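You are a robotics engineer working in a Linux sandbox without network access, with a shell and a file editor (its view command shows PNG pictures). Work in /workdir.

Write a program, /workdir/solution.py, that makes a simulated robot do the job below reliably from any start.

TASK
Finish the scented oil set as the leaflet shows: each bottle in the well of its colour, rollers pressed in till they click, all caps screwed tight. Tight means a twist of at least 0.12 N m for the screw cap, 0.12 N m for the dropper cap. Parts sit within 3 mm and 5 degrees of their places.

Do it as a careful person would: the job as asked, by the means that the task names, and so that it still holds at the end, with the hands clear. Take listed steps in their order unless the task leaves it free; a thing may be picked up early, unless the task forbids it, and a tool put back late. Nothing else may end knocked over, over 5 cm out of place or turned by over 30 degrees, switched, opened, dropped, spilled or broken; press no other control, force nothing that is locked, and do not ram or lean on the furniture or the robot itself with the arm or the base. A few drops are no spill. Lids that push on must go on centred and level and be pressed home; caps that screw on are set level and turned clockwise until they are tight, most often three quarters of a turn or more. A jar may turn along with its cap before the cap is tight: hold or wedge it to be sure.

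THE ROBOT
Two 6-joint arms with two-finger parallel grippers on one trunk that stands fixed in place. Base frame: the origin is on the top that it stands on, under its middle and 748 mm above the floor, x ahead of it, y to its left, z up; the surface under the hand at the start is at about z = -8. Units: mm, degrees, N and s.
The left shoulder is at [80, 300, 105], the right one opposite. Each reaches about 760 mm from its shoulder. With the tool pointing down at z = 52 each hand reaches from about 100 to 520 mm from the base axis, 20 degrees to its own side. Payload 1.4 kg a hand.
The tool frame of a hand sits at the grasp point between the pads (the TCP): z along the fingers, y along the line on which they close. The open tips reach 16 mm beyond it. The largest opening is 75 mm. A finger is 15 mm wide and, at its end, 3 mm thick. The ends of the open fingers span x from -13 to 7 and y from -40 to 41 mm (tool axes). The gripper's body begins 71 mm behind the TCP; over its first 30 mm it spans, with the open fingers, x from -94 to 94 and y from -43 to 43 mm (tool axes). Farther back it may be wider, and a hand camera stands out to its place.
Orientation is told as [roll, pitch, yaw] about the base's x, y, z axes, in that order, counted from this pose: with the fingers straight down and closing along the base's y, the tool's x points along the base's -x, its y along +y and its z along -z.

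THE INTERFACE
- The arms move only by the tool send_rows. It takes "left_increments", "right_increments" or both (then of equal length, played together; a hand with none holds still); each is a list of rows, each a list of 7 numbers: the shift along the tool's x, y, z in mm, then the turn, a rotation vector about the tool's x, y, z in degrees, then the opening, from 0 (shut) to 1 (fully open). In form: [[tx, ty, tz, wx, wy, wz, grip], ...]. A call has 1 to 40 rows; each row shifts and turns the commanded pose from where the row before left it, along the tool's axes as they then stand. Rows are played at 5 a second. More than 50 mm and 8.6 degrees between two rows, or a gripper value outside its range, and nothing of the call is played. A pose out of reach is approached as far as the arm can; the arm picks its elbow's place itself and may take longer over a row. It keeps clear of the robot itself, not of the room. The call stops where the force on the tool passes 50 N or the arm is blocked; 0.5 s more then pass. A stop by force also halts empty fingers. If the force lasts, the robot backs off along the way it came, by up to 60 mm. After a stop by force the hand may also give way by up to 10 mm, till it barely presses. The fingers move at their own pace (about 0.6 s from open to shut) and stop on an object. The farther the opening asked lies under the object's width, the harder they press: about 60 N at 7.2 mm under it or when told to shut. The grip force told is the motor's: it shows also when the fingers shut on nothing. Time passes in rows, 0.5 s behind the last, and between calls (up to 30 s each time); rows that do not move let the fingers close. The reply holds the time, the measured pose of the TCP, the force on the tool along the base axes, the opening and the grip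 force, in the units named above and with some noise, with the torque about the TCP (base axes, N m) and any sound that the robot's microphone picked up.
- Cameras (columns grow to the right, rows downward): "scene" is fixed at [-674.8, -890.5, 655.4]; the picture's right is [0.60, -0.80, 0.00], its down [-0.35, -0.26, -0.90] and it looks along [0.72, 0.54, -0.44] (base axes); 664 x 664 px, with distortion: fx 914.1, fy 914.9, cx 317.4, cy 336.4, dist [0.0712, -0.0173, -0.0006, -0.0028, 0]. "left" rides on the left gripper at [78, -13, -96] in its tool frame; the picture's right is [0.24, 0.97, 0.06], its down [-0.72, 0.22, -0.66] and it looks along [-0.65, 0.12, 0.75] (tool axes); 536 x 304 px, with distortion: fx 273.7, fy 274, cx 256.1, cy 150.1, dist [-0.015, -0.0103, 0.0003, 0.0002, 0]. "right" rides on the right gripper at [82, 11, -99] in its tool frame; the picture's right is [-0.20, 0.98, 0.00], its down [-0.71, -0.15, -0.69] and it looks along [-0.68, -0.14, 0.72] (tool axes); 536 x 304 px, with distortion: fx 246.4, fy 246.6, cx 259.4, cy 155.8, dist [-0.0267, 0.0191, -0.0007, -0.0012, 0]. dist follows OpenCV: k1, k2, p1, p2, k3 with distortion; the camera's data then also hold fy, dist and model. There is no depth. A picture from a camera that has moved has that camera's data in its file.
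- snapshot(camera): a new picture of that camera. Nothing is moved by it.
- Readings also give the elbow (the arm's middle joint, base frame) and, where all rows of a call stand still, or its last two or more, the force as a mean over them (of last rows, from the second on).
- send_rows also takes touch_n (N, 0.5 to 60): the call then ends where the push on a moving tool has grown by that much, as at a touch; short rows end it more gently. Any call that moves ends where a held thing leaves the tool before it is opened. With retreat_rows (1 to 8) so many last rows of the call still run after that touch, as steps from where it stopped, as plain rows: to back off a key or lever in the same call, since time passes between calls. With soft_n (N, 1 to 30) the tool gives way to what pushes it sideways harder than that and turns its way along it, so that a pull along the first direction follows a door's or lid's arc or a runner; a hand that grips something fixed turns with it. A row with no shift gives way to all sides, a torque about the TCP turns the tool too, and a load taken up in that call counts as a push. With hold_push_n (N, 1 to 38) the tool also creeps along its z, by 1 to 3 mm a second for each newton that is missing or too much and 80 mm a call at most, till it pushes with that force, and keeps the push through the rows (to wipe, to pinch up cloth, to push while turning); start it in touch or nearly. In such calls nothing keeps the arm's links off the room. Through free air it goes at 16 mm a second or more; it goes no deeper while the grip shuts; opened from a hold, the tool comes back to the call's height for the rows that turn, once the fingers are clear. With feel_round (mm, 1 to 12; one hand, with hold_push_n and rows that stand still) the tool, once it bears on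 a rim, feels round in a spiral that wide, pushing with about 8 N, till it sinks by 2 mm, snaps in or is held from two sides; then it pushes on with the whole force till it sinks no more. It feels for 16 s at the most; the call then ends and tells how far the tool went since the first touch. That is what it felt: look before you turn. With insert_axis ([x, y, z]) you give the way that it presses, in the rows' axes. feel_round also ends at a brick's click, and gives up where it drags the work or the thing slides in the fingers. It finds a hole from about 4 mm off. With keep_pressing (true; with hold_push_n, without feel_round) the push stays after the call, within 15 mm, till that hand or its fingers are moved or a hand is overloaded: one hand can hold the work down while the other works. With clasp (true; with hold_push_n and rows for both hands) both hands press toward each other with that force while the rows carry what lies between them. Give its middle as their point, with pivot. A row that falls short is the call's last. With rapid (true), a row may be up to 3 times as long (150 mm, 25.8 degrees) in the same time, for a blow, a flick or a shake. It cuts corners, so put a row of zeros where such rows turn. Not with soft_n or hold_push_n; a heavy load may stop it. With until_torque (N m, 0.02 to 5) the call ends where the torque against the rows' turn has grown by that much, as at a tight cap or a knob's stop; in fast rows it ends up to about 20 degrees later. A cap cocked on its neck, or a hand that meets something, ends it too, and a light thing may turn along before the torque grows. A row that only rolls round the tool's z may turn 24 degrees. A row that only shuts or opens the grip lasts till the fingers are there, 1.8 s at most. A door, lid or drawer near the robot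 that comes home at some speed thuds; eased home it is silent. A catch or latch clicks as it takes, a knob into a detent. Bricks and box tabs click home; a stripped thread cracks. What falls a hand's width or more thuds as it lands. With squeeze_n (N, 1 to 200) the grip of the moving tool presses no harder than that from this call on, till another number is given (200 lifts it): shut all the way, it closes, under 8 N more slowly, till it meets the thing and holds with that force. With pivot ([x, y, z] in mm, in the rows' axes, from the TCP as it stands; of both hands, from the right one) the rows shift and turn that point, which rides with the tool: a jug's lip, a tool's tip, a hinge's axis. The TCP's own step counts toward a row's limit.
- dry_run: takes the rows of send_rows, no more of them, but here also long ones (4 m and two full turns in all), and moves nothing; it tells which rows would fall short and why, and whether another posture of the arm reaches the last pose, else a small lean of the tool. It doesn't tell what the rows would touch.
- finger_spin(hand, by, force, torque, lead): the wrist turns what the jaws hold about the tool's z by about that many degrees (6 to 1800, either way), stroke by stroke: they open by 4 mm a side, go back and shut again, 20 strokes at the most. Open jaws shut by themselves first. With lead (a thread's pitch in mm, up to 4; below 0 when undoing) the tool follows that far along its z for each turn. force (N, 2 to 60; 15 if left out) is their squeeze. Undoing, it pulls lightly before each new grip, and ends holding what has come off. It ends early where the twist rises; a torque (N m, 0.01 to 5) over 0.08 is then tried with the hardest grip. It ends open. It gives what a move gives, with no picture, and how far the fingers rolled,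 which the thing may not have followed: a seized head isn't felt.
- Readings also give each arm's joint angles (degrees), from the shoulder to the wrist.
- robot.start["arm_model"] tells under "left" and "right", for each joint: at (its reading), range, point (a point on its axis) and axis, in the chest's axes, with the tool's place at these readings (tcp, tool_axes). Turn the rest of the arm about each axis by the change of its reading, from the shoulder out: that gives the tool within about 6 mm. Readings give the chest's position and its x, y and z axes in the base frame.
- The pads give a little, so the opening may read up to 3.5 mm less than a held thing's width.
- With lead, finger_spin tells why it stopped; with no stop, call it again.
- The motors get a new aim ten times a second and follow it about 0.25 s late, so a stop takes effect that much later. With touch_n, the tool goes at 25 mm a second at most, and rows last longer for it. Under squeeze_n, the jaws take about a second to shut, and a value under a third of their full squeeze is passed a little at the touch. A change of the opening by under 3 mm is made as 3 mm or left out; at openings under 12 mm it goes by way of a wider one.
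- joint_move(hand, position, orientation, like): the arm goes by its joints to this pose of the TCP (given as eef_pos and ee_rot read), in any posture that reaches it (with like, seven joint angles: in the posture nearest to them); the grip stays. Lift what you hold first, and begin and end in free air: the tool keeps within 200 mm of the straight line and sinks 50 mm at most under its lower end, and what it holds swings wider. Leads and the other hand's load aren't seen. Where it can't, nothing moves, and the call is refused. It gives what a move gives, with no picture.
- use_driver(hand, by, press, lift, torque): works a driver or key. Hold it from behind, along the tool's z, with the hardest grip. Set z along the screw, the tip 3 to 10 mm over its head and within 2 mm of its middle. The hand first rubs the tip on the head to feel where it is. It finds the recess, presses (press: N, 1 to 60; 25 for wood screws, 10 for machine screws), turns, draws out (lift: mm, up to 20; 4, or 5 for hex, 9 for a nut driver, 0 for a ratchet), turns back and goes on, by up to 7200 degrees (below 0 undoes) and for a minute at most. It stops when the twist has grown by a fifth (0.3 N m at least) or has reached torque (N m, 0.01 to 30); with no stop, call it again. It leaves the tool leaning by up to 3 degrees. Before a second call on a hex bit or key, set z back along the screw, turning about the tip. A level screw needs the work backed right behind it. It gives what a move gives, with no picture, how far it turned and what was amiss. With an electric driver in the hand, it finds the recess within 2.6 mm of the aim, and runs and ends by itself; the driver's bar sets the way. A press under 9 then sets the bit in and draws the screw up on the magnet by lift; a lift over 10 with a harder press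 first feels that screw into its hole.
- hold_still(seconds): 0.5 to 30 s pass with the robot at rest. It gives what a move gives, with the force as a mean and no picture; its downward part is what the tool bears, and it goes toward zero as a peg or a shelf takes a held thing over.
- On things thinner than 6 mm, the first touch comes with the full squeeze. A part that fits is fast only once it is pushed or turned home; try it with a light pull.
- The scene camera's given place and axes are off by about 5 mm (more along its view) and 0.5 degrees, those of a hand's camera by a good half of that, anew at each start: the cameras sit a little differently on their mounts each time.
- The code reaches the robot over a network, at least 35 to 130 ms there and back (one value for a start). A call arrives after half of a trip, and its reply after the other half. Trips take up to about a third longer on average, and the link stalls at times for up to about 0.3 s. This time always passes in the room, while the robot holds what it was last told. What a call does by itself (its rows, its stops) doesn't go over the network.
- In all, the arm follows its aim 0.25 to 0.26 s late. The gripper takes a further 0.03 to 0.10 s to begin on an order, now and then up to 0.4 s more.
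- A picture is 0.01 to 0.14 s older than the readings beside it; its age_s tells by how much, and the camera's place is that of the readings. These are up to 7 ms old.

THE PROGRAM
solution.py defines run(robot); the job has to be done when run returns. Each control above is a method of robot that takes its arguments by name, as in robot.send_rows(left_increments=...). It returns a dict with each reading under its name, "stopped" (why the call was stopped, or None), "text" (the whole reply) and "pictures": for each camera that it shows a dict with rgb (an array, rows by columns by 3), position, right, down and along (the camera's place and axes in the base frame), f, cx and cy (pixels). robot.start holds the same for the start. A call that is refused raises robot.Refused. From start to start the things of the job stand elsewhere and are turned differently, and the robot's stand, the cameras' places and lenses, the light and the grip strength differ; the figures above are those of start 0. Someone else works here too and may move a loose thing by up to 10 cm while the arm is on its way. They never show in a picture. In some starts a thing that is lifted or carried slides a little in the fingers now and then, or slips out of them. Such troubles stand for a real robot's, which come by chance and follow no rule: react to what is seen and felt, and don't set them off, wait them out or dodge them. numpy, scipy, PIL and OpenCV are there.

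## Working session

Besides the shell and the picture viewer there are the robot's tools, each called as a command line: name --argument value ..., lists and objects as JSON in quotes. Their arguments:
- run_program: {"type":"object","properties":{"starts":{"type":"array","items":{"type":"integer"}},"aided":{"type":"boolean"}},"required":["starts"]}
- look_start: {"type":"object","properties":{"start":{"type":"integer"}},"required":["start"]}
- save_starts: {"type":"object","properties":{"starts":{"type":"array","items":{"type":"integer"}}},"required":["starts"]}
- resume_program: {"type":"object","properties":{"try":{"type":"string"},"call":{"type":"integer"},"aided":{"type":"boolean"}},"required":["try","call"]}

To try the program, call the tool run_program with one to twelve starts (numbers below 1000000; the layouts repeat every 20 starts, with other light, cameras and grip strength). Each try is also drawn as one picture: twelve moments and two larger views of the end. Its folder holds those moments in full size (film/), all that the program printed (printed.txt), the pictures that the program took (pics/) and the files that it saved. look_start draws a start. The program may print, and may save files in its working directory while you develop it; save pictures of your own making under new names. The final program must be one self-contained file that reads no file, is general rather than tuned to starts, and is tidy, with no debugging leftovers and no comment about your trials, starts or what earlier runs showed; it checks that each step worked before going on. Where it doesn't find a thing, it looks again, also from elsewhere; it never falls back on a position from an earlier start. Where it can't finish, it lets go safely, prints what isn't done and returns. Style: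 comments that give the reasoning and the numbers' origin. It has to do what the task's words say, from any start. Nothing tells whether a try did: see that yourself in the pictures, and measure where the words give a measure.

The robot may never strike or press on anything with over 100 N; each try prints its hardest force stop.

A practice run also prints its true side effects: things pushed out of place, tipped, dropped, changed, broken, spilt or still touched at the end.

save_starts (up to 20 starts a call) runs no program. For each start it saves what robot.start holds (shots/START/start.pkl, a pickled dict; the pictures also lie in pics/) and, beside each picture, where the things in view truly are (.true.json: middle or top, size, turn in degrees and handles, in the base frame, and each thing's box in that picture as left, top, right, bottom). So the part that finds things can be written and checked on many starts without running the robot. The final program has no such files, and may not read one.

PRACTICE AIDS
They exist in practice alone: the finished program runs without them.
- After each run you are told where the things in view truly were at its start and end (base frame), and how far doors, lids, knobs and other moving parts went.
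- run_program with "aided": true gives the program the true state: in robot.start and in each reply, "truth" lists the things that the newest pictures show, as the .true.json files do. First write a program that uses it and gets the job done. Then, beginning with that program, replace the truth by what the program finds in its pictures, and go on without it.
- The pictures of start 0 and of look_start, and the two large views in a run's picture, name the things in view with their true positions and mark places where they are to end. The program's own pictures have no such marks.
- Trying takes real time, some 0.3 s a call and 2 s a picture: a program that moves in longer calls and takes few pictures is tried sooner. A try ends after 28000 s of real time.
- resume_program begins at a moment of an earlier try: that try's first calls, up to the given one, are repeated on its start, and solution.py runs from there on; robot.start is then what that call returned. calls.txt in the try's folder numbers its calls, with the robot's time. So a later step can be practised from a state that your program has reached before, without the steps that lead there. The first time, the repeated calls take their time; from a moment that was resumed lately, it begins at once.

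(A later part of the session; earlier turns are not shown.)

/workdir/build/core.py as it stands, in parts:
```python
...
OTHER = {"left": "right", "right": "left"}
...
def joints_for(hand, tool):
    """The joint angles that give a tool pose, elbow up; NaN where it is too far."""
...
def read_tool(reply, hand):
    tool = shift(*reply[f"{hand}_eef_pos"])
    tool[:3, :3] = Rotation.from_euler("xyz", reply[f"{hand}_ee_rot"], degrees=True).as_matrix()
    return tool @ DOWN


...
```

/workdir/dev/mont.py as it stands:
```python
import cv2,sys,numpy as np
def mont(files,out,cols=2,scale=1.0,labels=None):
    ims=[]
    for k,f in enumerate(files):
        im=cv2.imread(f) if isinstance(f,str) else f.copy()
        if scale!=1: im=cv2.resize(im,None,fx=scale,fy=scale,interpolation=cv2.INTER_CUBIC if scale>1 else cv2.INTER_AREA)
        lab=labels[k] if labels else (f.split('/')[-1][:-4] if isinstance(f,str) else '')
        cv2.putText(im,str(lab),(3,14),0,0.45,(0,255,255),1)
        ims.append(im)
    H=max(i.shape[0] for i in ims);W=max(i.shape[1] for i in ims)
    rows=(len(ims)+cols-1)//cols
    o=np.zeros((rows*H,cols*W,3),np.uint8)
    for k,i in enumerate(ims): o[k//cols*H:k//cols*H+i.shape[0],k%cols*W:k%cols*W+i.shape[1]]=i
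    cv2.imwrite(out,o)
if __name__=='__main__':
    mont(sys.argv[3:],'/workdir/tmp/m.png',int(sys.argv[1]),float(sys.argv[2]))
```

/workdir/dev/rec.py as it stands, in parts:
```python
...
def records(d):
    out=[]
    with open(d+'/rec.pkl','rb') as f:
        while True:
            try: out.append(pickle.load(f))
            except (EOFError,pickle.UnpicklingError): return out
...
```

```bash
cd /workdir && cat src/h_plan.py src/i_skill.py
```

```text
# ----------------------------------------------------------------------------------------
# Choosing grips. The small parts lie on their sides and have to end upright. The hand
# takes them leaning one way and sets them down leaning the other way.
# ----------------------------------------------------------------------------------------
Grip = collections.namedtuple("Grip", "held width opening liking")  # held: thing in tool axes
Hold = collections.namedtuple("Hold", "merit hand grip spin")  # spin: about the thing's axis
Carry = collections.namedtuple("Carry", "merit take give thing colour spare")
GOOD_ENOUGH = 7.5  # the merit of a carry with some mm of room and some degrees for the joints
TIP_MIDDLE, TIP_HALF = (1.0, 0, D["fz"]), 4.9
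# Where a thing is gripped: height on its axis, how much lower the tips reach when they
# come from above, how far past the axis when they come from the side, and the radius there.
GRIP_PLACES = {"roller": (3.9, 2.7, 5.2, D["h_r"]), "cap": (19, 7, 8, D["c_r"]), "dropper": (9, 4.5, 8.5, D["d_r"]),
               **dict.fromkeys(COLOURS, (46, 8, 8, D["b_half"])), "marigold": (49, 8, 10, D["m_half"])}
RISE = 50  # mm that the hand comes straight down, and goes straight up again
LEANS = [0, 15, 30, 40, 46, 52, 58, 64, 72, 90, 105, 120, 135, 180]


def side_grip(kind, scale, lean, slack):
    """The pads on opposite sides, with the thing's top leaning toward the camera."""
    height, lower, bite, radius = np.multiply(GRIP_PLACES[kind], scale)
    sine, cosine = np.sin(lean * RAD), np.cos(lean * RAD)
    past = (bite - TIP_HALF) * sine + TIP_HALF * (1 - abs(cosine)) * np.sign(sine)
    held = shift(*TIP_MIDDLE) @ turn("y", 180 - lean) @ shift(past, 0, lower * cosine - height)
    return Grip(held, 2 * radius, 2 * radius + slack, slack / 4 - abs(lean) / 40 * (kind in COLOURS))


def all_grips(kind, scale):
    leans = sorted({sign * lean for lean in LEANS for sign in (1, -1)})[1:]
    grips = [side_grip(kind, scale, lean, slack) for lean in leans for slack in (11, 5)]
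    if kind in ("roller", "cap"):  # end to end, for one that lies along a wall
        low, high = scale * np.sort(SHAPES[kind].bounds.corners[:, 2])[[0, -1]]
        pads = shift(*TIP_MIDDLE) @ shift(z=-scale * GRIP_PLACES[kind][2])
        grips += [Grip(pads @ turn("x", side) @ shift(z=-(low + high) / 2), high - low, high - low + slack, slack / 4 - 2)
                  for side in (90, -90) for slack in (11, 5)]
    return grips


def holds(rig, thing, pose, grips, rise=RISE):
    """For each hand and grip, the best way to hold a thing at a pose and to lift it from there.
    The merit counts room for the hand, room for the joints and jaws that close level."""
    world, best = rig.world, {}
    spins = turn("z", np.arange(0, 360, 90 if thing.kind in COLOURS else 10))
    tools = pose @ spins @ inv([grip.held for grip in grips])[:, None]
    tools = shift(z=[0, 10, rise / 2, rise])[:, None, None] @ tools
    skew = np.abs(tools[0, ..., 2, 1])
    for hand in SIDE:
        q = world.joints(hand, tools)
        room = np.minimum(joint_room(q[:2]).min(0), joint_room(q[2:]).min(0) + 8)
        # The other camera tells most if it can look along the line on which the jaws close.
        facing = np.abs(tools[0, ..., :3, 1] @ unit(shoulder(OTHER[hand]) - pose[:3, 3]))
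        merits = np.minimum(room, 16) / 8 - 8 * skew + facing * (pose[2, 2] > 0.9) - np.abs(q[0, ..., 4] - 90) / 90
        for index, grip in enumerate(grips):
            balls = carried(tools[0, index], rig.hand_balls(hand, grip.opening))
            usable = np.nonzero((room[index] > 1) & (skew[index] < 0.4) & (tools[0, index, :, 2, 2] < -0.2)
                                & ((balls[..., 2] - balls[..., 3]).min(1) > 0.3))[0]
            if len(usable):
                gaps = rig.clearance(hand, q[:, index, usable].reshape(-1, 6), grip.opening, [thing], table=-4)
                gaps = gaps.reshape(4, -1).min(0)
                merit = np.where(gaps > 0.8, merits[index, usable] + 2 * np.log(np.clip(gaps, 0.8, 9)), -np.inf)
                if merit.max() > -np.inf:
                    best[hand, index] = Hold(merit.max(), hand, grip, spins[usable[merit.argmax()]])
    return best


def best_carry(first, second):
    """The best grip that serves at two poses: its merit and its two holds, or None."""
    pairs = [(min(a.merit, b.merit) + (a.merit + b.merit) / 4 + a.grip.liking, a, b)
             for key, a in first.items() if (b := second.get(key))]
    return max(pairs, key=lambda pair: pair[0], default=None)


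def spare_places(rig, thing, goal):
    """Poses on open table where a thing can be put down for a new grip, the likeliest first:
    near the way to its goal, and with its lower end away from the arm that takes it there."""
    world = rig.world
    places = np.stack(grid(np.arange(120, 481, 30), np.arange(-540, 541, 30), [0]), 1)
    room = np.minimum(room_at(places + 10 * Z, world.bodies([thing]), 90), on_map(world.table, places) - 50)
    rests = [rigid(rest) for rest in world.sized(np.eye(4)) @ resting_poses(thing.kind, 30)
             if abs(rest[2, 2] / world.scale - (thing.kind in COLOURS)) < 0.1]
    place, rest = grid(np.nonzero(room > (72 if thing.kind == "dropper" else 42))[0], range(len(rests)))
    poses, places = shift(*places[place].T) @ np.array(rests)[rest], places[place]
    first, last = (min(map(shoulder, SIDE), key=lambda foot: norm(foot - pose[:3, 3])) for pose in (world.pose(thing), goal))
    stretch = np.maximum(norm(places - first) - 420, 0) + np.maximum(np.abs(norm(places - last) - 360) - 80, 0)
    merits = (room[place] / 30 + 1.5 * np.sum(poses[:, :3, 2] * unit(last - places), 1) - stretch / 40
              - norm(places - goal[:3, 3]) / 400 + 1.5 * rig.random.random(len(poses)))
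    return poses[np.argsort(-merits)[:30]]


def plan_carry(rig, options, seats, loose):
    """The best carry, out of pairs of a thing and a colour's seat. Where no grip serves at both
    ends, the thing goes to a spare place; where there is no grip at all, its neighbour does."""
    world = rig.world

    def holds_at(thing, pose, rise=RISE):
        return holds(rig, thing, pose, all_grips(thing.kind, world.scale), rise)

    here, there, plans = {}, {}, []
    for thing, colour in options:
        if thing not in here:
            here[thing] = holds_at(thing, world.pose(thing))
        if colour not in there:
            there[colour] = holds_at(thing, seat_pose(world, seats[colour]), seats[colour].entry + 25)
        if direct := best_carry(here[thing], there[colour]):
            plans.append(Carry(*direct, thing, colour, None))
    thing, colour = max(options, key=lambda option: len(here[option[0]]))
    goal = seat_pose(world, seats[colour])
    if not here[thing]:
        neighbours = [(norm(world.middle(other) - world.middle(stuck)), other) for stuck in here
                      for other in loose if other not in here and other.anchor is not None]
        for distance, thing in sorted(neighbours, key=lambda pair: pair[0]):
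            here[thing], there[colour] = holds_at(thing, world.pose(thing)) if distance < 110 else {}, None
            if here[thing]:
                break
    for pose in spare_places(rig, thing, goal) if here[thing] else []:
        if any(plan.merit > GOOD_ENOUGH for plan in plans):
            break
        between = holds_at(thing, pose)
        if first := best_carry(here[thing], between):
            second = first if there[colour] is None else best_carry(between, there[colour])
            plans.append(Carry(min(first[0], second[0] if second else -20) - 2, *first[1:], thing, None, pose))
    if not plans:
        raise NoWay(f"no grip on the {options[0][0].kind}")
    best = max(plans, key=lambda plan: plan.merit)
    log("plan", best.thing.kind, world.middle(best.thing).round(), best.merit, best.take.hand, "lean", round(np.arctan2(best[1].grip.held[0, 2], -best[1].grip.held[2, 2]) / RAD), "slack", round(best[1].grip.opening - best[1].grip.width), "w", round(best[1].grip.width), best[1].merit, best[2].merit, len(plans), best.colour or best.spare[:2, 3].round())  # DEV
    return best
# ----------------------------------------------------------------------------------------
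# Taking things and putting them down.
# ----------------------------------------------------------------------------------------
CARRY_SQUEEZE = 25  # N
# How well the pose of a thing is known between the pads, and on a bottle.
IN_HAND, ON_BOTTLE = [1.2, 0.25, 1.2, 0.7, 1.5, 0.7], [0.6, 0.6, 2, 0, 0, 0]
# Where a thing goes: a pose in its host's axes, and the height over it at which the two meet.
Seat = collections.namedtuple("Seat", "host offset entry")


class Lost(Setback):
    """A thing isn't where it was: it has been moved, or it has slipped from the fingers."""

    def __init__(self, thing):
        super().__init__(f"the {thing.kind} isn't where it was")
        self.thing = thing


def seat_pose(world, seat):
    return world.pose(seat.host) @ seat.offset


def table_seat(world, rack, pose):
    return Seat(rack, inv(world.pose(rack)) @ pose, 0)


def approach(rig, thing, hold):
    """Bring the open fingers down round a thing, with a look at it at every stage."""
    world, hand = rig.world, hold.hand

    def tool(height):
        return shift(z=height) @ world.pose(thing) @ hold.spin @ inv(hold.grip.held)

    top = apply(world.sized(world.pose(thing)), thing.shape.bounds.corners)[:, 2].max()
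    clear = top - apply(tool(0), TIP_MIDDLE)[2] + 9
    rig.park(OTHER[hand])
    rig.go(hand, rig.nearest_posture(hand, tool(clear + 25)))
    rig.arms[hand].grip(hold.grip.opening)
    for height in (clear, 0):
        score = track(world, observe(rig, hand), thing)
        if score is not None and score < SEEN:
            raise Lost(thing)
        if not height:
            rig.settle(hand, tool(clear), (1.5, 1.5, 3, 2, 2, 2), TIP_MIDDLE)
        rig.slide(hand, tool(height + 1.5), 5)
    track(world, observe(rig, hand), thing)
    rig.settle(hand, tool(0), (0.9, 0.9, 0.8, 2, 2, 2), TIP_MIDDLE)


def check_held(rig, thing, hold):
    if not -5 < rig.arms[hold.hand].width - hold.grip.width < 2:  # the pads give a little
        raise Lost(thing)


def close_on(rig, thing, hold, squeeze):
    rig.arms[hold.hand].grip(0, squeeze_n=squeeze)
    check_held(rig, thing, hold)


def pick_up(rig, thing, hold):
    world, hand = rig.world, hold.hand
    approach(rig, thing, hold)
    close_on(rig, thing, hold, CARRY_SQUEEZE)
    log("gripped", rig.arms[hand].width, hold.grip.width)  # DEV
    # The pads centre and square the thing. In their own plane it stays as it was.
    pads = shift(*TIP_MIDDLE)
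    off = as_six(inv(world.tool(hand) @ pads) @ world.pose(thing) @ hold.spin @ inv(hold.grip.held) @ pads)
    held = pads @ nudge(off * [1, 0, 1, 0, 1, 0]) @ inv(pads) @ hold.grip.held
    world.put(thing, held, IN_HAND, hand)
    rig.slide(hand, shift(z=RISE + 20) @ world.tool(hand))


def watch(rig, hand, point):
    """Bring the other camera to where it sees a point under this hand, best along the line on
    which the jaws close: it then shows just what the hand's own camera can't tell."""
    world, other = rig.world, OTHER[hand]
    q, eyes = rig.viewpoints(other, point, [190, 230, 280, 340, 420, 520], [40, 52, 64, 74])
    bodies = world.bodies([thing for thing in world.known() if norm((world.middle(thing) - point)[:2]) < 12])
    shown = np.mean([~hidden(spot, eyes, bodies + world.gripper(hand), 0) for spot in point + circle(7, 0, 6)], 0)
    sight = np.abs(unit(eyes - point) @ world.tool(hand)[:3, 1])
    return rig.go_to_best(other, q, 8 * shown + 4 * sight - norm(eyes - point) / 50 - norm(q - rig.arms[other].q) / 200, room=25)


def line_up(rig, thing, hold, seat, cameras):
    """Hold a thing just over its seat, as the cameras see the two."""
    world, hand = rig.world, hold.hand
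    world.put(thing, world.own_pose(thing), IN_HAND, hand)
    for _ in range(3):
        for camera in cameras:
            view = observe(rig, camera)
            if seat.host.kind != "rack":
                track(world, view, seat.host)
            if camera != hand:
                world.fit_fingers(view, hand)
            track(world, view, thing)
        tool = shift(z=seat.entry + 4) @ seat_pose(world, seat) @ hold.spin @ inv(world.own_pose(thing))
        if rig.settle(hand, tool, (1.5, 1.5, 2, 1.5, 1.5, 1.2), foot_of(world, thing)):
            break
        cameras = cameras[:1]


def foot_of(world, thing):
    """A held thing's lower end, in the tool's axes."""
    return apply(world.own_pose(thing), world.scale * thing.shape.bounds.corners[:, 2].min() * Z)


def height_over(world, thing, seat):
    return world.pose(thing)[2, 3] - seat_pose(world, seat)[2, 3]


def lower(rig, thing, hold, seat):
    """Lower a held thing till it bears. Just over the opening it goes on only when it is centred.
    Returns whether it has gone in."""
    world, hand, foot = rig.world, hold.hand, foot_of(rig.world, thing)
    seated = seat_pose(world, seat) @ hold.spin @ inv(world.own_pose(thing))
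    target, leeway = height_over(world, thing, seat), 0.4
    if target < seat.entry - 1:
        seated = shift(*-rig.miss(hand, seated, foot)[:2]) @ seated
    while target > -9 and (height := height_over(world, thing, seat)) < target + 4:
        if height < seat.entry - 2.5:
            target -= 3
        elif height < seat.entry - 0.5 or norm(rig.miss(hand, seated, foot)[:2]) < leeway + max(height - seat.entry - 2, 0):
            target -= 1.2
        else:
            leeway += 0.06
        rig.steer(hand, shift(z=target) @ seated, (0.35, 0.35, 0.6, 0.8, 0.8, 0.8), foot,
                  contact=rig.arms[hand].lead_for(3 * Z, foot) * (height < seat.entry + 2))
        log("  lower", target, height_over(world, thing, seat), rig.miss(hand, seated, foot)[[0, 1, 3, 4, 5]], rig.arms[hand].sounds)  # DEV
    return height_over(world, thing, seat) < max(seat.entry - 2.5, 3)


def tap_round(rig, thing, hold, seat):
    """A thing bears on the rim: tap it down at places ever farther out, each time with a little
    sideways rub, till it sinks. The fits leave less play than the cameras can resolve."""
    world, arm, foot = rig.world, rig.arms[hold.hand], foot_of(rig.world, thing)
    seated = seat_pose(world, seat) @ hold.spin @ inv(world.own_pose(thing))
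    rim = min(height_over(world, thing, seat), seat.entry + 2)
    for count in range(22):
        around = turn("z", 137.5 * count)  # the golden angle spreads them evenly
        here, there = -rig.miss(arm.hand, seated, foot)[:3] * [1, 1, 0], apply(around, 0.45 * count ** 0.5 * X)
        rub = apply(around, 0.7 * Y)
        way = np.array([here + 2 * Z, there - rub + 2 * Z, there - rub + Z, there - rub, there - Z, there + rub - 2 * Z, there - 4 * Z])
        arm.follow(list(rig.nearest_posture(arm.hand, shift(*(way + rim * Z).T) @ seated)), contact=None, **SOFT)
        log("  tap", there[:2], height_over(world, thing, seat), -rig.miss(arm.hand, seated, foot)[:2])  # DEV
        if height_over(world, thing, seat) < rim - 1.7:
            return True
    return False


def put_down(rig, thing, hold, seat):
    """Line a held thing up over its seat and lower it till it bears."""
    world, hand = rig.world, hold.hand
    above = shift(z=seat.entry) @ seat_pose(world, seat) @ hold.spin @ inv(world.own_pose(thing))
    rig.go(hand, rig.nearest_posture(hand, shift(z=25) @ above))
    rig.slide(hand, shift(z=9) @ above, 5)
    watched = seat.entry > 0 and watch(rig, hand, apply(world.tool(hand), foot_of(world, thing)))
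    cameras = [OTHER[hand], hand] if watched else [hand]
    for _ in range(3):
        check_held(rig, thing, hold)
        line_up(rig, thing, hold, seat, cameras)
        if lower(rig, thing, hold, seat) or not seat.entry or tap_round(rig, thing, hold, seat) and lower(rig, thing, hold, seat):
            log("down", thing.kind, height_over(world, thing, seat))  # DEV
            return
        rig.slide(hand, shift(z=5) @ world.tool(hand), 3)
    raise Setback(f"the {thing.kind} doesn't go in")


def put_back(rig, thing, hold, seat):
    """Return a thing to where it was taken, for a fresh grip."""
    with contextlib.suppress(NoWay):
        rig.slide(hold.hand, shift(z=RISE) @ rig.world.tool(hold.hand))
    put_down(rig, thing, hold, seat)
    let_go(rig, hold.hand)
    rig.world.put(thing, seat_pose(rig.world, seat), ON_TABLE)


def relax(rig, hand):
    """Stop pressing, or the hand would spring away as it opens."""
    rig.arms[hand].follow([rig.arms[hand].q], contact=None, **SOFT)


def let_go(rig, hand):
    world, arm, thing = rig.world, rig.arms[hand], rig.load(hand)
    relax(rig, hand)
    if thing:
        world.put(thing, world.pose(thing), ON_TABLE)
    arm.grip(arm.width + 9)
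    rig.slide(hand, shift(z=RISE) @ world.tool(hand), 6)
```

```bash
cd /workdir && cat src/j_fasten.py src/k_job.py; cat solution.py dev/go.py dev/sm dev/lg
```

```text
# ----------------------------------------------------------------------------------------
# Pressing and screwing, with a grip from straight above: the wrist is too soft for it aslant.
# ----------------------------------------------------------------------------------------
FULL_SQUEEZE = 200  # N; this lifts the limit
MOST_PUSH = 42  # N: push fits take up to 32, friction takes some, and the robot stops at 50
TIGHT = 2 * 0.12  # N m: twice what is asked, as the reading scatters by 0.03
PITCH, THREAD = 2.1, 7.3  # mm that a cap sinks in one turn, and in all
SPIN_STEP = 6  # degrees a row


def stack_of(world, thing):
    """A bottle with all that is on it."""
    return [other for other in world.known() if other.kind not in ("rack", "holder")
            and norm((world.middle(other) - world.middle(thing))[:2]) < 10]


def upright_stroke(rig, thing):
    """The holds of the hand that can turn a thing farthest, clockwise as seen from above.
    Their merit is the room that the joints have left for pushing."""
    world, strokes = rig.world, []
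    grip = side_grip(thing.kind, world.scale, 0, 11)
    spins = turn("z", -np.arange(0, 720, SPIN_STEP))
    tools = world.pose(thing) @ spins @ inv(grip.held)
    for hand, arm in rig.arms.items():
        upright, q = world.joints(hand, tools), rig.leaned(hand, tools)
        good = (joint_room(upright) > -4) & (joint_room(q) > 0.2) & (np.abs(q[:, 5]) < JOINT_HIGH[5] - 3)
        if good.any():
            good[good] = rig.clearance(hand, q[good], grip.opening, stack_of(world, thing)) > 6
        merits = np.minimum(joint_room(upright), joint_room(upright + arm.lead_for(-MOST_PUSH * Z, TIP_MIDDLE, q)))
        for run in np.split(np.arange(len(good)), np.nonzero(~good)[0]):
            worth = np.sum(good[run] * np.minimum(joint_room(upright[run]) + 6, 12)) if len(run) else 0
            strokes.append((worth, [Hold(merits[k], hand, grip, spins[k]) for k in run if good[k]]))
    stroke = max(strokes, key=lambda stroke: stroke[0])[1]
    log("stroke", len(stroke), stroke and stroke[0].hand, np.round([hold.merit for hold in stroke[::6]]))  # DEV
    if len(stroke) < 5:
        raise NoWay(f"no grip from above on the {thing.kind}")
    return stroke


def press_in(rig, thing):
    """Push a roller ever harder, till it is heard to snap in."""
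    world, hold = rig.world, max(upright_stroke(rig, thing), key=lambda hold: hold.merit)
    arm = rig.arms[hold.hand]
    approach(rig, thing, hold)
    close_on(rig, thing, hold, FULL_SQUEEZE)
    tool = world.tool(hold.hand)

    def push(force):
        tool[2, 3] = world.tool(hold.hand)[2, 3]
        q = rig.leaned(hold.hand, tool)
        arm.send([q + arm.droop + arm.lead_for(-force * Z, TIP_MIDDLE, q)])
        log("  press", force, rig.miss(hold.hand, tool, TIP_MIDDLE)[:2], tool[2, 3], arm.force, arm.sounds)  # DEV

    for force in np.linspace(3, MOST_PUSH, 14):
        push(force)
        if rig.heard("snap"):
            break
    for share in (1, 0.6, 0.3, 0):  # the arm is bent, and has to straighten before it lets go
        push(share * force)
    let_go(rig, hold.hand)
    if not rig.heard("snap"):
        raise Setback("the roller didn't click")


def twist(rig, thing, hold, angles):
    """Take the hand through angles about a cap's axis, clockwise from a hold, with a light push.
    Returns the torque that is read against it."""
    world, arm = rig.world, rig.arms[hold.hand]
    tools = world.pose(thing) @ turn("z", -np.array(angles)) @ hold.spin @ inv(hold.grip.held)
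    tools[:, 2, 3] = world.tool(hold.hand)[2, 3]
    path = rig.leaned(hold.hand, tools)
    arm.follow(list(path), push=arm.lead_for(-3 * Z, TIP_MIDDLE, path), contact=None)
    return arm.moment[2]


def screw_on(rig, thing, tight_height):
    """Turn a cap stroke by stroke, with a grip that slips before it can strip the thread. Once
    the torque rises, go on in small steps with the full grip. The square well holds the bottle."""
    world, stroke = rig.world, upright_stroke(rig, thing)
    hold, span = stroke[0], SPIN_STEP * (len(stroke) - 1)
    arm, idle, torques, turned, snug_at = rig.arms[hold.hand], [0.07] * 3, [0, 0], 0, -np.inf
    approach(rig, thing, hold)
    while turned < 1.5 * 360 * THREAD / PITCH:
        angle = squeeze = 0
        while angle < span and np.mean(torques[-2:]) < TIGHT:
            snug = turned + angle < snug_at + 12
            wanted = FULL_SQUEEZE if snug or turned > 360 * THREAD / PITCH else CARRY_SQUEEZE + 5
            if squeeze < wanted:
                close_on(rig, thing, hold, squeeze := wanted)
            angles = np.minimum(angle + (np.array([2]) if snug else SPIN_STEP * np.arange(1, 5)), span)
            reading, angle = twist(rig, thing, hold, angles), angles[-1]
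            torques.append(reading - np.median(idle))  # what the free cap reads is the wrist's friction
            if torques[-1] > 0.07:
                snug_at = turned + angle
            else:
                idle.append(reading)
            if snug and len(torques) > 16 and np.percentile(torques[-16:], 20) > 0.65 * TIGHT:
                torques += [TIGHT] * 2  # the pads slip, but well over what is asked
        log("  stroke", turned, angle, arm.width, np.median(idle), (100 * np.array(torques[-24:])).astype(int) if snug_at > turned else "", arm.sounds)  # DEV
        turned += angle
        pose = world.pose(thing)
        pose[2, 3] = max(pose[2, 3] - world.scale * PITCH * angle / 360, tight_height)
        world.put(thing, pose, ON_BOTTLE)
        if np.mean(torques[-2:]) >= TIGHT:
            return let_go(rig, hold.hand)
        relax(rig, hold.hand)
        arm.grip(hold.grip.opening)
        tools = np.array([pose @ back.spin @ inv(hold.grip.held) for back in stroke[::-1]])
        arm.follow(list(rig.leaned(hold.hand, tools)))
        rig.settle(hold.hand, tools[-1], (1, 1, 1.5, 2.5, 2.5, 4), TIP_MIDDLE)
    raise Setback(f"the {thing.kind} doesn't get tight")


# ----------------------------------------------------------------------------------------
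# The job, in the leaflet's order: bottles, rollers, screw caps, dropper cap.
# ----------------------------------------------------------------------------------------
PARTS = {**dict.fromkeys(COLOURS, 1), "cap": 3, "dropper": 1, "roller": 3}  # big ones are sought first
# Heights over a bottle's foot at which a part first meets it, rests loosely, and is home.
HEIGHTS = {"roller": (76, 69.3, 68), "cap": (77.3, 63.3, 63.3 - THREAD), "dropper": (122, 67.8, 67.8 - THREAD)}
IN_WELL = [0.35, 0.35, 0.1, 0.2, 0.2, 1.2]  # the play of a bottle in its well
TRIES = 14  # for each part, regrips included


class Job:
    def __init__(self, robot):
        self.rig = Rig(robot)
        self.world = self.rig.world
        self.troubles = (Setback, robot.Refused)
        self.todo = {"bottle": list(COLOURS), "roller": list(COLOURS[:3]), "cap": list(COLOURS[:3]), "dropper": ["marigold"]}
        self.rack = self.wells = self.bottles = None
        self.loose = []  # the parts that aren't in place yet
        self.placed = {}  # the others, by step and colour

    def survey(self):
        self.rack, views = calibrate(self.rig)
        map_room(self.world, self.rack, views)
        self.wells = read_labels(self.world, self.rack, views)
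        self.loose = [self.world.add(kind) for kind, count in PARTS.items() for _ in range(count)]
        self.bottles = {thing.kind: thing for thing in self.loose if thing.kind in COLOURS}
        for kind in PARTS:
            find(self.rig, [thing for thing in self.loose if thing.kind == kind], views)
        self.rig.park_both()

    def seat(self, step, colour):
        scale = self.world.scale
        if step == "bottle":
            return Seat(self.rack, shift(*scale * self.wells[colour]), scale * (D["rh"] - D["floor"]))
        meets, rests, _ = scale * np.array(HEIGHTS[step])
        return Seat(self.bottles[colour], shift(z=rests), meets - rests)

    def recentre(self, colour):
        """A bottle that has been touched may stand anywhere within its well's play."""
        self.world.put(self.bottles[colour], seat_pose(self.world, self.seat("bottle", colour)), IN_WELL)

    def bring(self, step):
        """Carry whichever part is easiest, to its place or to where it can be gripped better."""
        rig, world = self.rig, self.world
        things = [thing for thing in self.loose if thing.kind == step or step == "bottle" and thing.kind in COLOURS]
        for thing in things:
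            if thing.anchor is None and (step == "bottle" or thing.last_seen is not None
                                         or all(other.anchor is None for other in things)):
                find_again(rig, thing)
                rig.park_both()
        seats = {colour: self.seat(step, colour) for colour in self.todo[step]}
        options = [(thing, colour) for thing in things for colour in seats
                   if thing.anchor is not None and thing.kind in (step, colour)]
        if not options:
            raise Setback(f"no {step} was found")
        carry = plan_carry(rig, options, seats, self.loose)
        thing, origin = carry.thing, world.pose(carry.thing)
        rig.forget_sounds()
        pick_up(rig, thing, carry.take)
        try:
            put_down(rig, thing, carry.give, seats[carry.colour] if carry.colour else table_seat(world, self.rack, carry.spare))
        except (Lost, Slipped):
            raise
        except self.troubles:
            put_back(rig, thing, carry.take, table_seat(world, self.rack, origin))
            raise
        let_go(rig, carry.give.hand)
        if carry.colour:
            self.loose.remove(thing)
            self.placed[step, carry.colour] = thing
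        else:
            world.put(thing, carry.spare, ON_TABLE)

    def measure(self, step, colour):
        """Look at a part that was put in place. Returns how high it is over where it rests loosely."""
        world, thing = self.world, self.placed[step, colour]
        self.recentre(colour)
        seat, scores = self.seat(step, colour), []
        world.put(thing, seat_pose(world, seat), [0.6, 0.6, 5, 0, 0, 1.5])
        for view in itertools.islice(views_round(self.rig, world.middle(thing) + 8 * Z, [180, 230, 290], 58), 4):
            if step != "bottle":
                track(world, view, seat.host)
            scores.append(track(world, view, thing) or 0)
            if sum(score > SEEN for score in scores) == 2:
                self.rig.park_both()
                log("measure", step, colour, height_over(world, thing, seat))  # DEV
                return height_over(world, thing, seat)
        raise Lost(thing)

    def finish(self, step, colour):
        """Press or screw a part home, and make sure that it is."""
        rig, thing = self.rig, self.placed[step, colour]
        height = self.measure(step, colour)
        if step == "bottle":
            if height > 2:
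                raise Setback(f"the {colour} bottle isn't down in its well")
        elif step == "roller":
            if not rig.heard("snap"):
                press_in(rig, thing)
        else:
            depth = self.world.scale * THREAD
            screw_on(rig, thing, self.world.pose(thing)[2, 3] - height - depth)
            if self.measure(step, colour) > 2.5 - depth:
                raise Setback(f"the {colour} bottle's {step} is tight too high up")
        self.recentre(colour)
        self.todo[step].remove(colour)

    def recover(self, trouble):
        """Empty the hands and take them out of the way. What has gone astray counts as lost."""
        print(f"Setback: {trouble}")
        log("SETBACK", trouble)  # DEV
        astray = [self.rig.load(hand) for hand in SIDE] + [getattr(trouble, "thing", None)]
        for thing in filter(None, astray):
            self.world.lose(thing)
            self.placed = {key: other for key, other in self.placed.items() if other is not thing}
            self.loose += [thing] * (thing not in self.loose)
        for hand in SIDE:
            with contextlib.suppress(*self.troubles):
                if self.world.tool(hand)[2, 3] < 130:
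                    let_go(self.rig, hand)
        with contextlib.suppress(*self.troubles):
            self.rig.park_both()

    def do_one(self, step):
        for _ in range(TRIES):
            try:
                colour = next((colour for colour in self.todo[step] if (step, colour) in self.placed), None)
                if colour:
                    return self.finish(step, colour)
                self.rig.park_both()
                checkpoint(self, "JOB " + step)  # DEV
                self.bring(step)
            except self.troubles as trouble:
                self.recover(trouble)
        raise Setback(f"gave up on a {step}")

    def work(self):
        if self.rack is None:  # DEV
            self.survey()
        for step, colours in self.todo.items():
            while colours:
                self.do_one(step)
        self.rig.park_both()


def run(robot):
    job = Job(robot)
    try:
        job.work()
    except job.troubles as trouble:
        job.recover(trouble)
    left = [f"{step} ({colour})" for step, colours in job.todo.items() for colour in colours]
    print("Not done: " + ", ".join(left) if left else "The set is finished.")
import sys;sys.path[:0]=['/workdir/build','/workdir/dev']
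from go import *
CK=None
def run(robot):
    t=time.time();core.print=lambda *a:core.log('PRINT',*a)
    if CK: r,job=begin(robot,'/workdir/runs/'+CK)
    else: r=begin(robot);job=Job(r)
    job.troubles=(Setback,)
    try: job.work()
    except Setback as e: print(e)
    core.checkpoint(job,'END');print({k:v for k,v in job.todo.items() if v},round(time.time()-t))
"""Dev wrapper: recording, log file, checkpoints."""
import sys;sys.path[:0]=['/workdir/build','/workdir/dev']
from dv import *
import core
def begin(robot,ck=None):
    r=robot if isinstance(robot,Replay) else Rec(robot);t0=time.time();live=isinstance(r,Rec)
    f=open('log.txt' if live else '/workdir/tmp/log.txt','w')
    if live: shutil.copy('/workdir/build/core.py','core_used.txt')
    def log(*a): print(r.n,*[round(float(x),2) if isinstance(x,(float,np.floating)) else x for x in a],file=f,flush=True)
    def checkpoint(obj,label=''):
        log('CHECKPOINT',label,'real',round(time.time()-t0),'cpu',round(time.process_time()))
        if live: pickle.dump(obj,open(f'ck{r.n}.pkl','wb'))
    core.log,core.checkpoint=log,checkpoint
    if ck is None: return r
    job=pickle.load(open(ck,'rb'));rig=job.rig if hasattr(job,'rig') else job
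    rig.robot=r
    for a in rig.arms.values():
        a.robot=r
        if not hasattr(a,'lead_cov'): a.aim_known=True;a.friction=FRICTION.copy();a.lead_cov=np.diag([.09]*6+[.0016]*6);a.sounds=''
    if live: open('from.txt','w').write(ck)
    return r,job
_look=Rig.look
def look(s,hand):
    v=_look(s,hand);v.n=s.robot.n;flush(s);s.__dict__['_v']=None;PEND[:]=[v,s.world];return v
PEND=[]
def flush(s=None):
    pass
def save_view(w,v):
    if os.path.exists('rec.pkl'):
        with open('views.pkl','ab') as f: pickle.dump((v.n,{k:x for k,x in v.__dict__.items() if k not in('rgb','edge_maps','tints')},[(t.kind,w.sized(w.pose(t)),t.carrier) for t in w.known()]),f)
_enter=World.enter
def enter(w,v):
    _enter(w,v)
    if hasattr(v,'n'): save_view(w,v)
def look(s,hand):
    v=_look(s,hand);v.n=s.robot.n;save_view(s.world,v);return v
Rig.look=look;World.enter=enter
#!/usr/bin/env python3
"""sm RUN [from to]: one-line story of a run"""
import sys,re,glob
for d in sorted(glob.glob('/workdir/runs/'+sys.argv[1]+('' if 'start' in sys.argv[1] else '_*'))):
    a,b=(int(x) for x in (sys.argv[2:]+['0','99999'][len(sys.argv)-2:]));o=[];taps=0;last=None
    for l in open(d+'/log.txt'):
        w=re.sub(r'[\[\]]',' ',l).split()
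        if not w or not w[0].isdigit() or len(w)<2 or not a<=int(w[0])<=b: continue
        s=None
        if w[1]=='tap': taps+=1
        if w[1]=='plan': s=f"{w[2][:3]}>{w[17][:3] if len(w)==18 else 'spare'} {w[7][0]}{w[9]} m{float(w[6]):.0f}"
        if w[1]=='down' and taps: s=f'taps{taps}';taps=0
        if w[1]=='SETBACK': s='!'+' '.join(x for x in w[2:9] if x not in('the','arm','was','it','for'))+(f' taps{taps}' if taps else '');taps=0
        if w[1]=='measure': s=f'h{float(w[4]):.1f}'
        if s and s!=last: o.append(s if s[0] in 'ht' else w[0]+':'+s)
        last=s or last
    print(d.split('/')[-1],' '.join(o))
#!/bin/sh
# lg run from to [pattern]
awk -v a=$2 -v b=$3 '$1>=a && $1<=b' /workdir/runs/$1/log.txt | grep -E "${4:-.}" | sed -E 's/ +/ /g; s/\[ /[/g; s/ \]/]/g; s/([^0-9])0\.([0-9])/\1.\2/g; s/track //' | cut -c1-150
```

```bash
cd /workdir && dev/sm 022; cat dev/dv.py dev/ed.py; cat tmp/v.py tmp/v2.py; ls runs/022_start0
```

```text
022_start0 185:min>min r0 m14 h-0.2 232:ros>ros r0 m13 h-0.3 276:lav>lav r-15 m13 h-0.1 327:mar>mar l-30 m12 taps1 h0.7 379:rol>lav r-58 m11 h-0.1 455:rol>spare r180 m7 493:rol>ros l72 m9 534:!left stopped: left hand 539:rol>ros l72 m9 576:!left stopped: left hand 581:rol>ros l72 m9 624:!left stopped: left hand 632:rol>ros l72 m9 679:!left stopped: left hand 684:rol>ros l72 m9 717:!left stopped: left hand 721:rol>ros l72 m9 756:!left stopped: left hand 760:rol>ros l72 m9 802:!left stopped: left hand 807:rol>ros l72 m9 850:!left stopped: left hand 855:rol>ros l72 m9 905:!left stopped: left hand 910:rol>ros l72 m9 967:!left stopped: left hand 971:rol>ros l72 m9 976:!roller isn't where 987:rol>ros l72 m9 1035:!left stopped: left hand 1040:rol>ros l72 m9 1075:!left stopped: left hand
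022_start16 192:ros>ros l0 m14 h0.0 238:min>min l0 m14 h-0.3 337:mar>mar l0 m13 394:!marigold isn't where 426:lav>lav l-15 m13 h-0.5 468:!no grip on marigold
022_start3 186:min>min l0 m14 h-0.0 236:mar>mar l0 m14 h-2.4 279:lav>lav l-15 m13 h-0.2 322:ros>ros l-15 m13 h-0.2 370:rol>lav l64 m11 464:!left stopped: left hand taps5
022_start5 183:min>min r0 m14 h-4.5 228:lav>lav l0 m14 278:!left stopped: left hand 286:lav>lav l0 m14 h-0.1 330:ros>ros l0 m13 h-2.8 375:mar>mar r-30 m12 h1.1 425:rol>ros l58 m11 h1.7 491:rol>lav r58 m10 499:!right stopped: right hand 504:rol>lav r58 m10 514:!right stopped: right hand 519:rol>lav r58 m10 526:!right stopped: right hand 531:rol>lav r58 m10 539:!right stopped: right hand 544:rol>lav r58 m10 553:!right stopped: right hand 558:rol>lav r58 m10 566:!right stopped: right hand 571:rol>lav r58 m10 580:!right stopped: right hand 585:rol>lav r58 m10 593:!right stopped: right hand 598:rol>lav r58 m10 608:!right stopped: right hand 613:rol>lav r58 m10 622:!right stopped: right hand 627:rol>lav r58 m10 637:!right stopped: right hand 642:rol>lav r58 m10 651:!right stopped: right hand 656:rol>lav r58 m10 666:!right stopped: right hand 671:rol>lav r58 m10 680:!right stopped: right hand
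import os
os.environ.setdefault('OPENBLAS_NUM_THREADS','1')
import sys;sys.path[:0]=['/workdir/build','/workdir/dev']
import core,pickle,json,time,glob
from core import *
from mont import mont
np.set_printoptions(precision=2,suppress=True,linewidth=200)
class DimWorld(World):
    """World whose state also holds model dimensions."""
    def setup(s,keys,mean,cov):
        s.keys=keys;s.ds=s.reserve(np.array(mean),np.ones(len(keys)));s.cov[np.ix_(s.ds,s.ds)]=cov
        s.alt=alt(tuple(keys));s.d0=np.array([core.D[k] for k in keys],float)
    def edge_rows(s,view,shape,pose,others,change,reach,found_at):
        J,off,clear=super().edge_rows(view,shape,pose,others,change,reach,found_at)
        kind=[k for k,v in SHAPES.items() if v is shape]
        if len(off) and kind:
            shown,moves,_,_=s.last;eye=apply(inv(pose),view.pose[:3,3]);e0=shape.edges(eye)[0];R=(inv(view.pose)@pose)[:3,:3]
            for i,sh in zip(s.ds,s.alt):
                e1=sh[kind[0]].edges(eye)[0]
                if e1.shape==e0.shape: J[:,i]=np.sum(((e1-e0)[shown,:3]/1e-4)@R.T*moves,1)
            off=off-J[:,s.ds]@(s.x[s.ds]-s.d0)
        return J,off,clear
_alt={}
def alt(keys):
    k=(keys,tuple(core.D.values()))
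    if k not in _alt: _alt[k]=[all_shapes({**core.D,n:core.D[n]+1e-4}) for n in keys]
    return _alt[k]
def setD(d):
    core.D.update(d);SHAPES.update(all_shapes(core.D))
def overlay(w,view,bodies=None,s=2,crop=None):
    im=cv2.resize(view.rgb[:,:,::-1],None,fx=s,fy=s,interpolation=cv2.INTER_CUBIC)
    allb=w.bodies()+view.hands
    for b in (bodies or allb):
        e,sh=visible_edges(view,b[0],b[1],[o for o in allb if not(o[0] is b[0] and np.allclose(o[1],b[1]))])
        for u in view.project(apply(b[1],e[sh,:3]))[0]:
            cv2.circle(im,tuple(np.round((u+0.5)*s-0.5).astype(int).tolist()),0,(0,0,255) if s<3 else (0,255,0),1)
    if crop is not None:
        u=(view.project(np.array(crop[0],float))[0]+0.5)*s;im=cv2.getRectSubPix(im,(crop[1],crop[1]),(round(u[0])+.5,round(u[1])+.5))
    return im
def postures(r,cmd=None):
    o={}
    for h in SIDE:
        q=joints_for(h,read_tool(r,h));o[h]=Posture(q,np.zeros(6) if cmd is None else np.sign(joints_for(h,cmd[h])-q),r[h+'_grip_width'])
    return o
from rec import *
import traceback
def replay(d,fn,stop=10**9):
    """Runs fn(robot) on a record; returns its result (or None) and the locals of all frames at the exception."""
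    r=Replay(d,stop)
    try: return fn(r),{},r
    except BaseException as e:
        tb=e.__traceback__;L={}
        while tb: L[tb.tb_frame.f_code.co_name]=tb.tb_frame.f_locals;tb=tb.tb_next
        if not isinstance(e,(End,Setback)): traceback.print_exc(-3)
        print('replay ended at',r.n,repr(e));return None,L,r
def parts(rig,hand,q,width=None,without=(),load=None):
    other=rig.arms[OTHER[hand]];q=np.atleast_2d(q)
    near,fore,far=rig.arm_balls(hand,q,rig.arms[hand].width if width is None else width,load);outer=np.concatenate([fore,far],-2)
    theirs=np.vstack(rig.arm_balls(other.hand,other.q,other.width))
    return dict(bodies=gap_to_bodies(outer,rig.world.bodies([*without,load])),table=(outer[...,2]-outer[...,3]).min(-1),own=gap_between(far,near),other=gap_between(np.concatenate([near,outer],-2),theirs))
KIND={'lavender oil bottle':'lavender','rose oil bottle':'rose','mint oil bottle':'mint','marigold oil bottle':'marigold','screw cap':'cap','roller insert':'roller','dropper cap':'dropper'}
def all_truth(R):
    T={}
    for tr in [R[0].get('truth') or []]+[r[2].get('truth') or [] for r in R[1:] if r[0]=='snapshot']:
        for t in tr: T[(t['name'],*t['centre'])]=dict(t,kind=KIND.get(t['name'],t['name']))
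    return list(T.values())
def load(s): return pickle.load(open(f'/workdir/cache/{s}.pkl','rb'))
def mosaic(w,views,h=0):
    acc=0
    for v in views:
        im,ins=from_above(v,v.image,h);ins&=~hidden(v.eye,MAP.reshape(-1,3)+h*Z,v.hands,4).reshape(ins.shape)
        wt=ins/(norm(MAP-v.pose[:3,3]*[1,1,0])/100+.5)**10;acc=acc+np.dstack([im*wt[...,None],wt])
    return np.clip(190*acc[...,2::-1]/(acc[...,3:]+1e-40),0,255).astype(np.uint8)[::-1,::-1].copy()
def mp(p): return (int(MAP.shape[1]-1-(p[1]-MAP[0,0,1])/CELL+.5),int(MAP.shape[0]-1-(p[0]-MAP[0,0,0])/CELL+.5))
def crop(v,p,half=30,out=240,w=None,bodies=None):
    u=v.project(np.array(p,float))[0];s=out/(2*half*v.focal[0]/apply(inv(v.pose),p)[2])
    M=np.array([[-s,0,out/2+s*u[0]],[0,-s,out/2+s*u[1]]]);im=cv2.warpAffine(v.rgb[:,:,::-1],M,(out,out),flags=cv2.INTER_CUBIC)
    if w is not None:
        allb=w.bodies()+v.hands
        for b in (allb if bodies is None else bodies):
            if len(b[0].creases)+len(b[0].flanks)==0: continue
            e,sh=visible_edges(v,b[0],b[1],[o for o in allb if not(o[0] is b[0] and norm(o[1][:3,3]-b[1][:3,3])<12)])
            for q in v.project(apply(b[1],e[sh,:3]))[0]: cv2.circle(im,np.round(M@[*q,1]).astype(int).tolist(),0,(0,255,0),1)
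    return im
def _shape(k): return SHAPES[k]
def _red(s):
    k=[k for k,v in SHAPES.items() if v is s]
    return (_shape,(k[0],)) if k else (object.__new__,(Shape,),s.__dict__)
Shape.__reduce__=_red
class Run:
    """Views of a run as last entered, by call number."""
    def __init__(s,d):
        s.d=d if '/' in d else '/workdir/runs/'+d;s.R=records(s.d);s.V={}
        with open(s.d+'/views.pkl','rb') as f:
            while True:
                try: n,v,t=pickle.load(f);s.V[n]=(v,t)
                except (EOFError,pickle.UnpicklingError): break
        s.log=[l.rstrip() for l in open(s.d+'/log.txt')]
    def view(s,n):
        v=View.__new__(View);v.__dict__.update(s.V[n][0]);v.rgb=rgb(s,n);v.things=s.V[n][1];return v
    def world(s,n):
        class W:
            def bodies(_): return [(SHAPES[k],p) for k,p,c in s.V[n][1]]
        return W()
    def crop(s,n,p=None,half=40,out=300,over=True):
        v=s.view(n)
        if p is None: p=v.hands[2 if v.hand=='left' else 5][1][:3]@[0,0,25,1]
        if isinstance(p,str): p=v.hands[2 if p=='left' else 5][1][:3]@[0,0,20,1]
        im=crop(v,p,half,out,s.world(n) if over else None);cv2.putText(im,str(n),(3,14),0,.45,(0,255,255));return im
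    def full(s,n,sc=1):
        im=cv2.resize(rgb(s,n)[::-1,::-1,::-1],None,fx=sc,fy=sc,interpolation=cv2.INTER_AREA);cv2.putText(im,str(n),(3,14),0,.45,(0,255,255));return im
    def ck(s,n=None):
        n=n or max(int(os.path.basename(f)[2:-4]) for f in glob.glob(s.d+'/ck*.pkl'));return pickle.load(open(f'{s.d}/ck{n}.pkl','rb'))
def stream(p):
    out=[]
    with open(p,'rb') as f:
        while True:
            try: out.append(pickle.load(f))
            except (EOFError,pickle.UnpicklingError): return out
def aims(R,hand,cmd=None):
    """(n, aims of all rows, q after, reply, request) for each call that moves the hand."""
    out=[]
    for n,r in enumerate(R):
        if not n or isinstance(r[2],str): continue
        if r[0]=='joint_move' and r[1]['hand']==hand: cmd=read_tool({hand+'_eef_pos':r[1]['position'],hand+'_ee_rot':r[1]['orientation']},hand)
        if hand+'_increments' in r[1]:
            A=[]
            for row in r[1][hand+'_increments']: cmd=cmd@nudge(row[:6]);A.append(joints_for(hand,cmd))
            out.append((n,np.array(A),joints_for(hand,read_tool(r[2],hand)),r[2],r[1]))
    return out
def sub(f,a,b,n=1):
    p='/workdir/src/'+f if '/' not in f else f;s=open(p).read()
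    assert s.count(a)>=1,('missing',a)
    assert n==0 or s.count(a)==n,('count',s.count(a),a)
    open(p,'w').write(s.replace(a,b))
def between(f,a,b,new):
    p='/workdir/src/'+f if '/' not in f else f;s=open(p).read();i=s.index(a);j=s.index(b,i+len(a)) if b else len(s)
    open(p,'w').write(s[:i]+new+s[j:])
def setdims(d):
    import re
    p='/workdir/src/c_shapes.py';s=open(p).read()
    for k,v in d.items(): s,n=re.subn(r'(?<![\w"])%s=-?[\d.]+(?=[,)])'%k,'%s=%g'%(k,round(float(v),2)),s,count=1);assert n==1,k
    open(p,'w').write(s)
import sys;sys.path[:0]=['/workdir/build','/workdir/dev']
from dv import *
R=Run(sys.argv[1]);p=sys.argv[2];half=float(sys.argv[3]);N=[int(a) for a in sys.argv[4:]]
if ',' in p: p=np.array(eval(p),float)
def P(n):
    if isinstance(p,str) and p not in SIDE:
        k=[x for x in R.V[n][1] if x[0]==p][0];return apply(k[1],68*Z*(p in COLOURS))
    return p
o=min(260,1300//len(N))
cv2.imwrite('tmp/a.png',np.vstack([np.hstack([R.crop(n,P(n),half,o,ov) for n in N]) for ov in (0,1)]))
import sys;sys.path[:0]=['/workdir/build','/workdir/dev']
from dv import *
R=Run(sys.argv[1]);half=float(sys.argv[2]);N=[int(a) for a in sys.argv[3:]]
def P(n):
    k=[x for x in R.V[n][1] if x[2]][0];return apply(k[1],SHAPES[k[0]].bounds.corners[:,2].min()*Z*.6)
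o=min(260,1300//len(N))
cv2.imwrite('tmp/a.png',np.vstack([np.hstack([R.crop(n,P(n),half,o,ov) for n in N]) for ov in (0,1)]))
calls.txt
ck1040.pkl
ck1079.pkl
ck185.pkl
ck232.pkl
ck276.pkl
ck327.pkl
ck379.pkl
ck455.pkl
ck493.pkl
ck539.pkl
ck581.pkl
ck632.pkl
ck684.pkl
ck721.pkl
ck760.pkl
ck807.pkl
ck855.pkl
ck910.pkl
ck971.pkl
ck980.pkl
core_used.txt
film
film.png
log.txt
pics
printed.txt
rec.pkl
solution.py
views.pkl
```

View /workdir/start0/pics/000_scene.png

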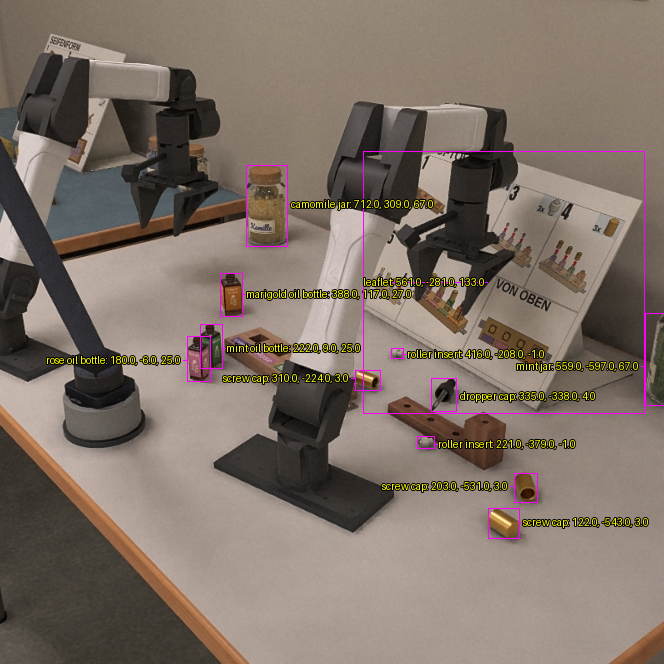

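```bash
cd /workdir && cat > tmp/g1.py <<'E'
import sys;sys.path[:0]=['/workdir/build','/workdir/dev']
from dv import *
for d in ['022_start0','022_start3','022_start5','022_start16']:
    R=records('/workdir/runs/'+d);k=0
    for n,r in enumerate(R):
        if n and (isinstance(r[2],str) or any('out of reach' in x for x in r[2]) or r[2].get('stopped')):
            k+=1
            if k>5: break
            if isinstance(r[2],str): print(d,n,r[0],r[2][:300]);continue
            h='left' if 'left_increments' in r[1] else 'right'
            print(d,n,h,len(r[1][h+'_increments']),joints_for(h,read_tool(r[2],h)).round(),r[2][h+'_eef_pos'],'other',joints_for(OTHER[h],read_tool(r[2],OTHER[h])).round(),[l for l in r[2]['text'].splitlines() if 'reach' in l or 'stop' in l])
E
python3 tmp/g1.py | cut -c1-520
```

```text
022_start0 511 left 1 [-87.  43.  92.  51.  18.  86.] [255.6, -95.1, 87.0] other [  -3.  -14.  118.   79.   47. -104.] ["left hand out of reach, approached as far as the arm can: row 1 (row 1: the arm would meet the robot's body; short by 1.0 mm and 0.0 degrees)"]
022_start0 555 left 1 [-87.  43.  91.  51.  20.  86.] [255.7, -96.8, 83.3] other [-21.   6. 129.  80.  27.  89.] ["left hand out of reach, approached as far as the arm can: row 1 (row 1: the arm would meet the robot's body; short by 2.0 mm and 0.0 degrees)"]
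022_start0 599 left 1 [-86.  43.  91.  51.  19.  87.] [257.6, -96.5, 87.3] other [ -7.  24. 115.  84.  31.  79.] ["left hand out of reach, approached as far as the arm can: row 1 (row 1: the arm would meet the robot's body; short by 2.0 mm and 1.0 degrees)"]
022_start0 658 left 1 [-87.  43.  90.  53.  20.  85.] [249.3, -98.3, 83.9] other [-22.   5. 130.  80.  27.  89.] ["left hand out of reach, approached as far as the arm can: row 1 (row 1: the arm would meet the robot's body; short by 1.0 mm and 1.0 degrees)"]
022_start0 696 left 4 [-86.  42.  90.  52.  19.  86.] [256.6, -96.6, 90.1] other [-40. -27. 111.  69.  89.   1.] ["left hand out of reach, approached as far as the arm can: row 4 (row 4: the arm would meet the robot's body; short by 1.0 mm and 0.0 degrees)"]
022_start3 464 left 32 [-10.   2. 129.  51. 117.   1.] [249.4, 190.2, 32.9] other [ 63.  22.  90.  16. 101.  34.] ['left hand out of reach, approached as far as the arm can: row 19 (row 19: the arm would meet the other arm; short by 3.0 mm and 6.0 degrees)']
022_start3 468 joint_move it found no way there; nothing moved
022_start5 255 left 1 [-53.  23.  89.  69.  89. -56.] [242.6, 6.4, 74.8] other [ 19.  12. 104.  73.  40. -46.] ["left hand out of reach, approached as far as the arm can: row 1 (row 1: the arm would meet the robot's body; short by 0.0 mm and 0.0 degrees)"]
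022_start5 499 right 1 [-105.  -35.  153.   47.   59.  -73.] [66.0, -469.2, 26.6] other [ 38. -25. 109.  71.  89.  -2.] ["right hand out of reach, approached as far as the arm can: row 1 (row 1: the arm would meet the robot's body; short by 3.0 mm and 1.0 degrees)"]
022_start5 514 right 4 [-105.  -36.  153.   48.   59.  -72.] [67.6, -467.8, 29.0] other [ 38. -25. 109.  71.  89.  -2.] ["right hand out of reach, approached as far as the arm can: row 4 (row 4: the arm would meet the robot's body; short by 2.0 mm and 0.0 degrees)"]
022_start5 526 right 4 [-105.  -36.  153.   48.   59.  -73.] [66.2, -468.3, 29.7] other [ 38. -25. 109.  71.  89.  -2.] ["right hand out of reach, approached as far as the arm can: row 4 (row 4: the arm would meet the robot's body; short by 1.0 mm and 0.0 degrees)"]
022_start5 539 right 1 [-105.  -36.  153.   47.   59.  -71.] [67.0, -469.2, 29.0] other [ 38. -25. 109.  71.  89.  -2.] ["right hand out of reach, approached as far as the arm can: row 1 (row 1: the arm would meet the robot's body; short by 4.0 mm and 2.0 degrees)"]
```

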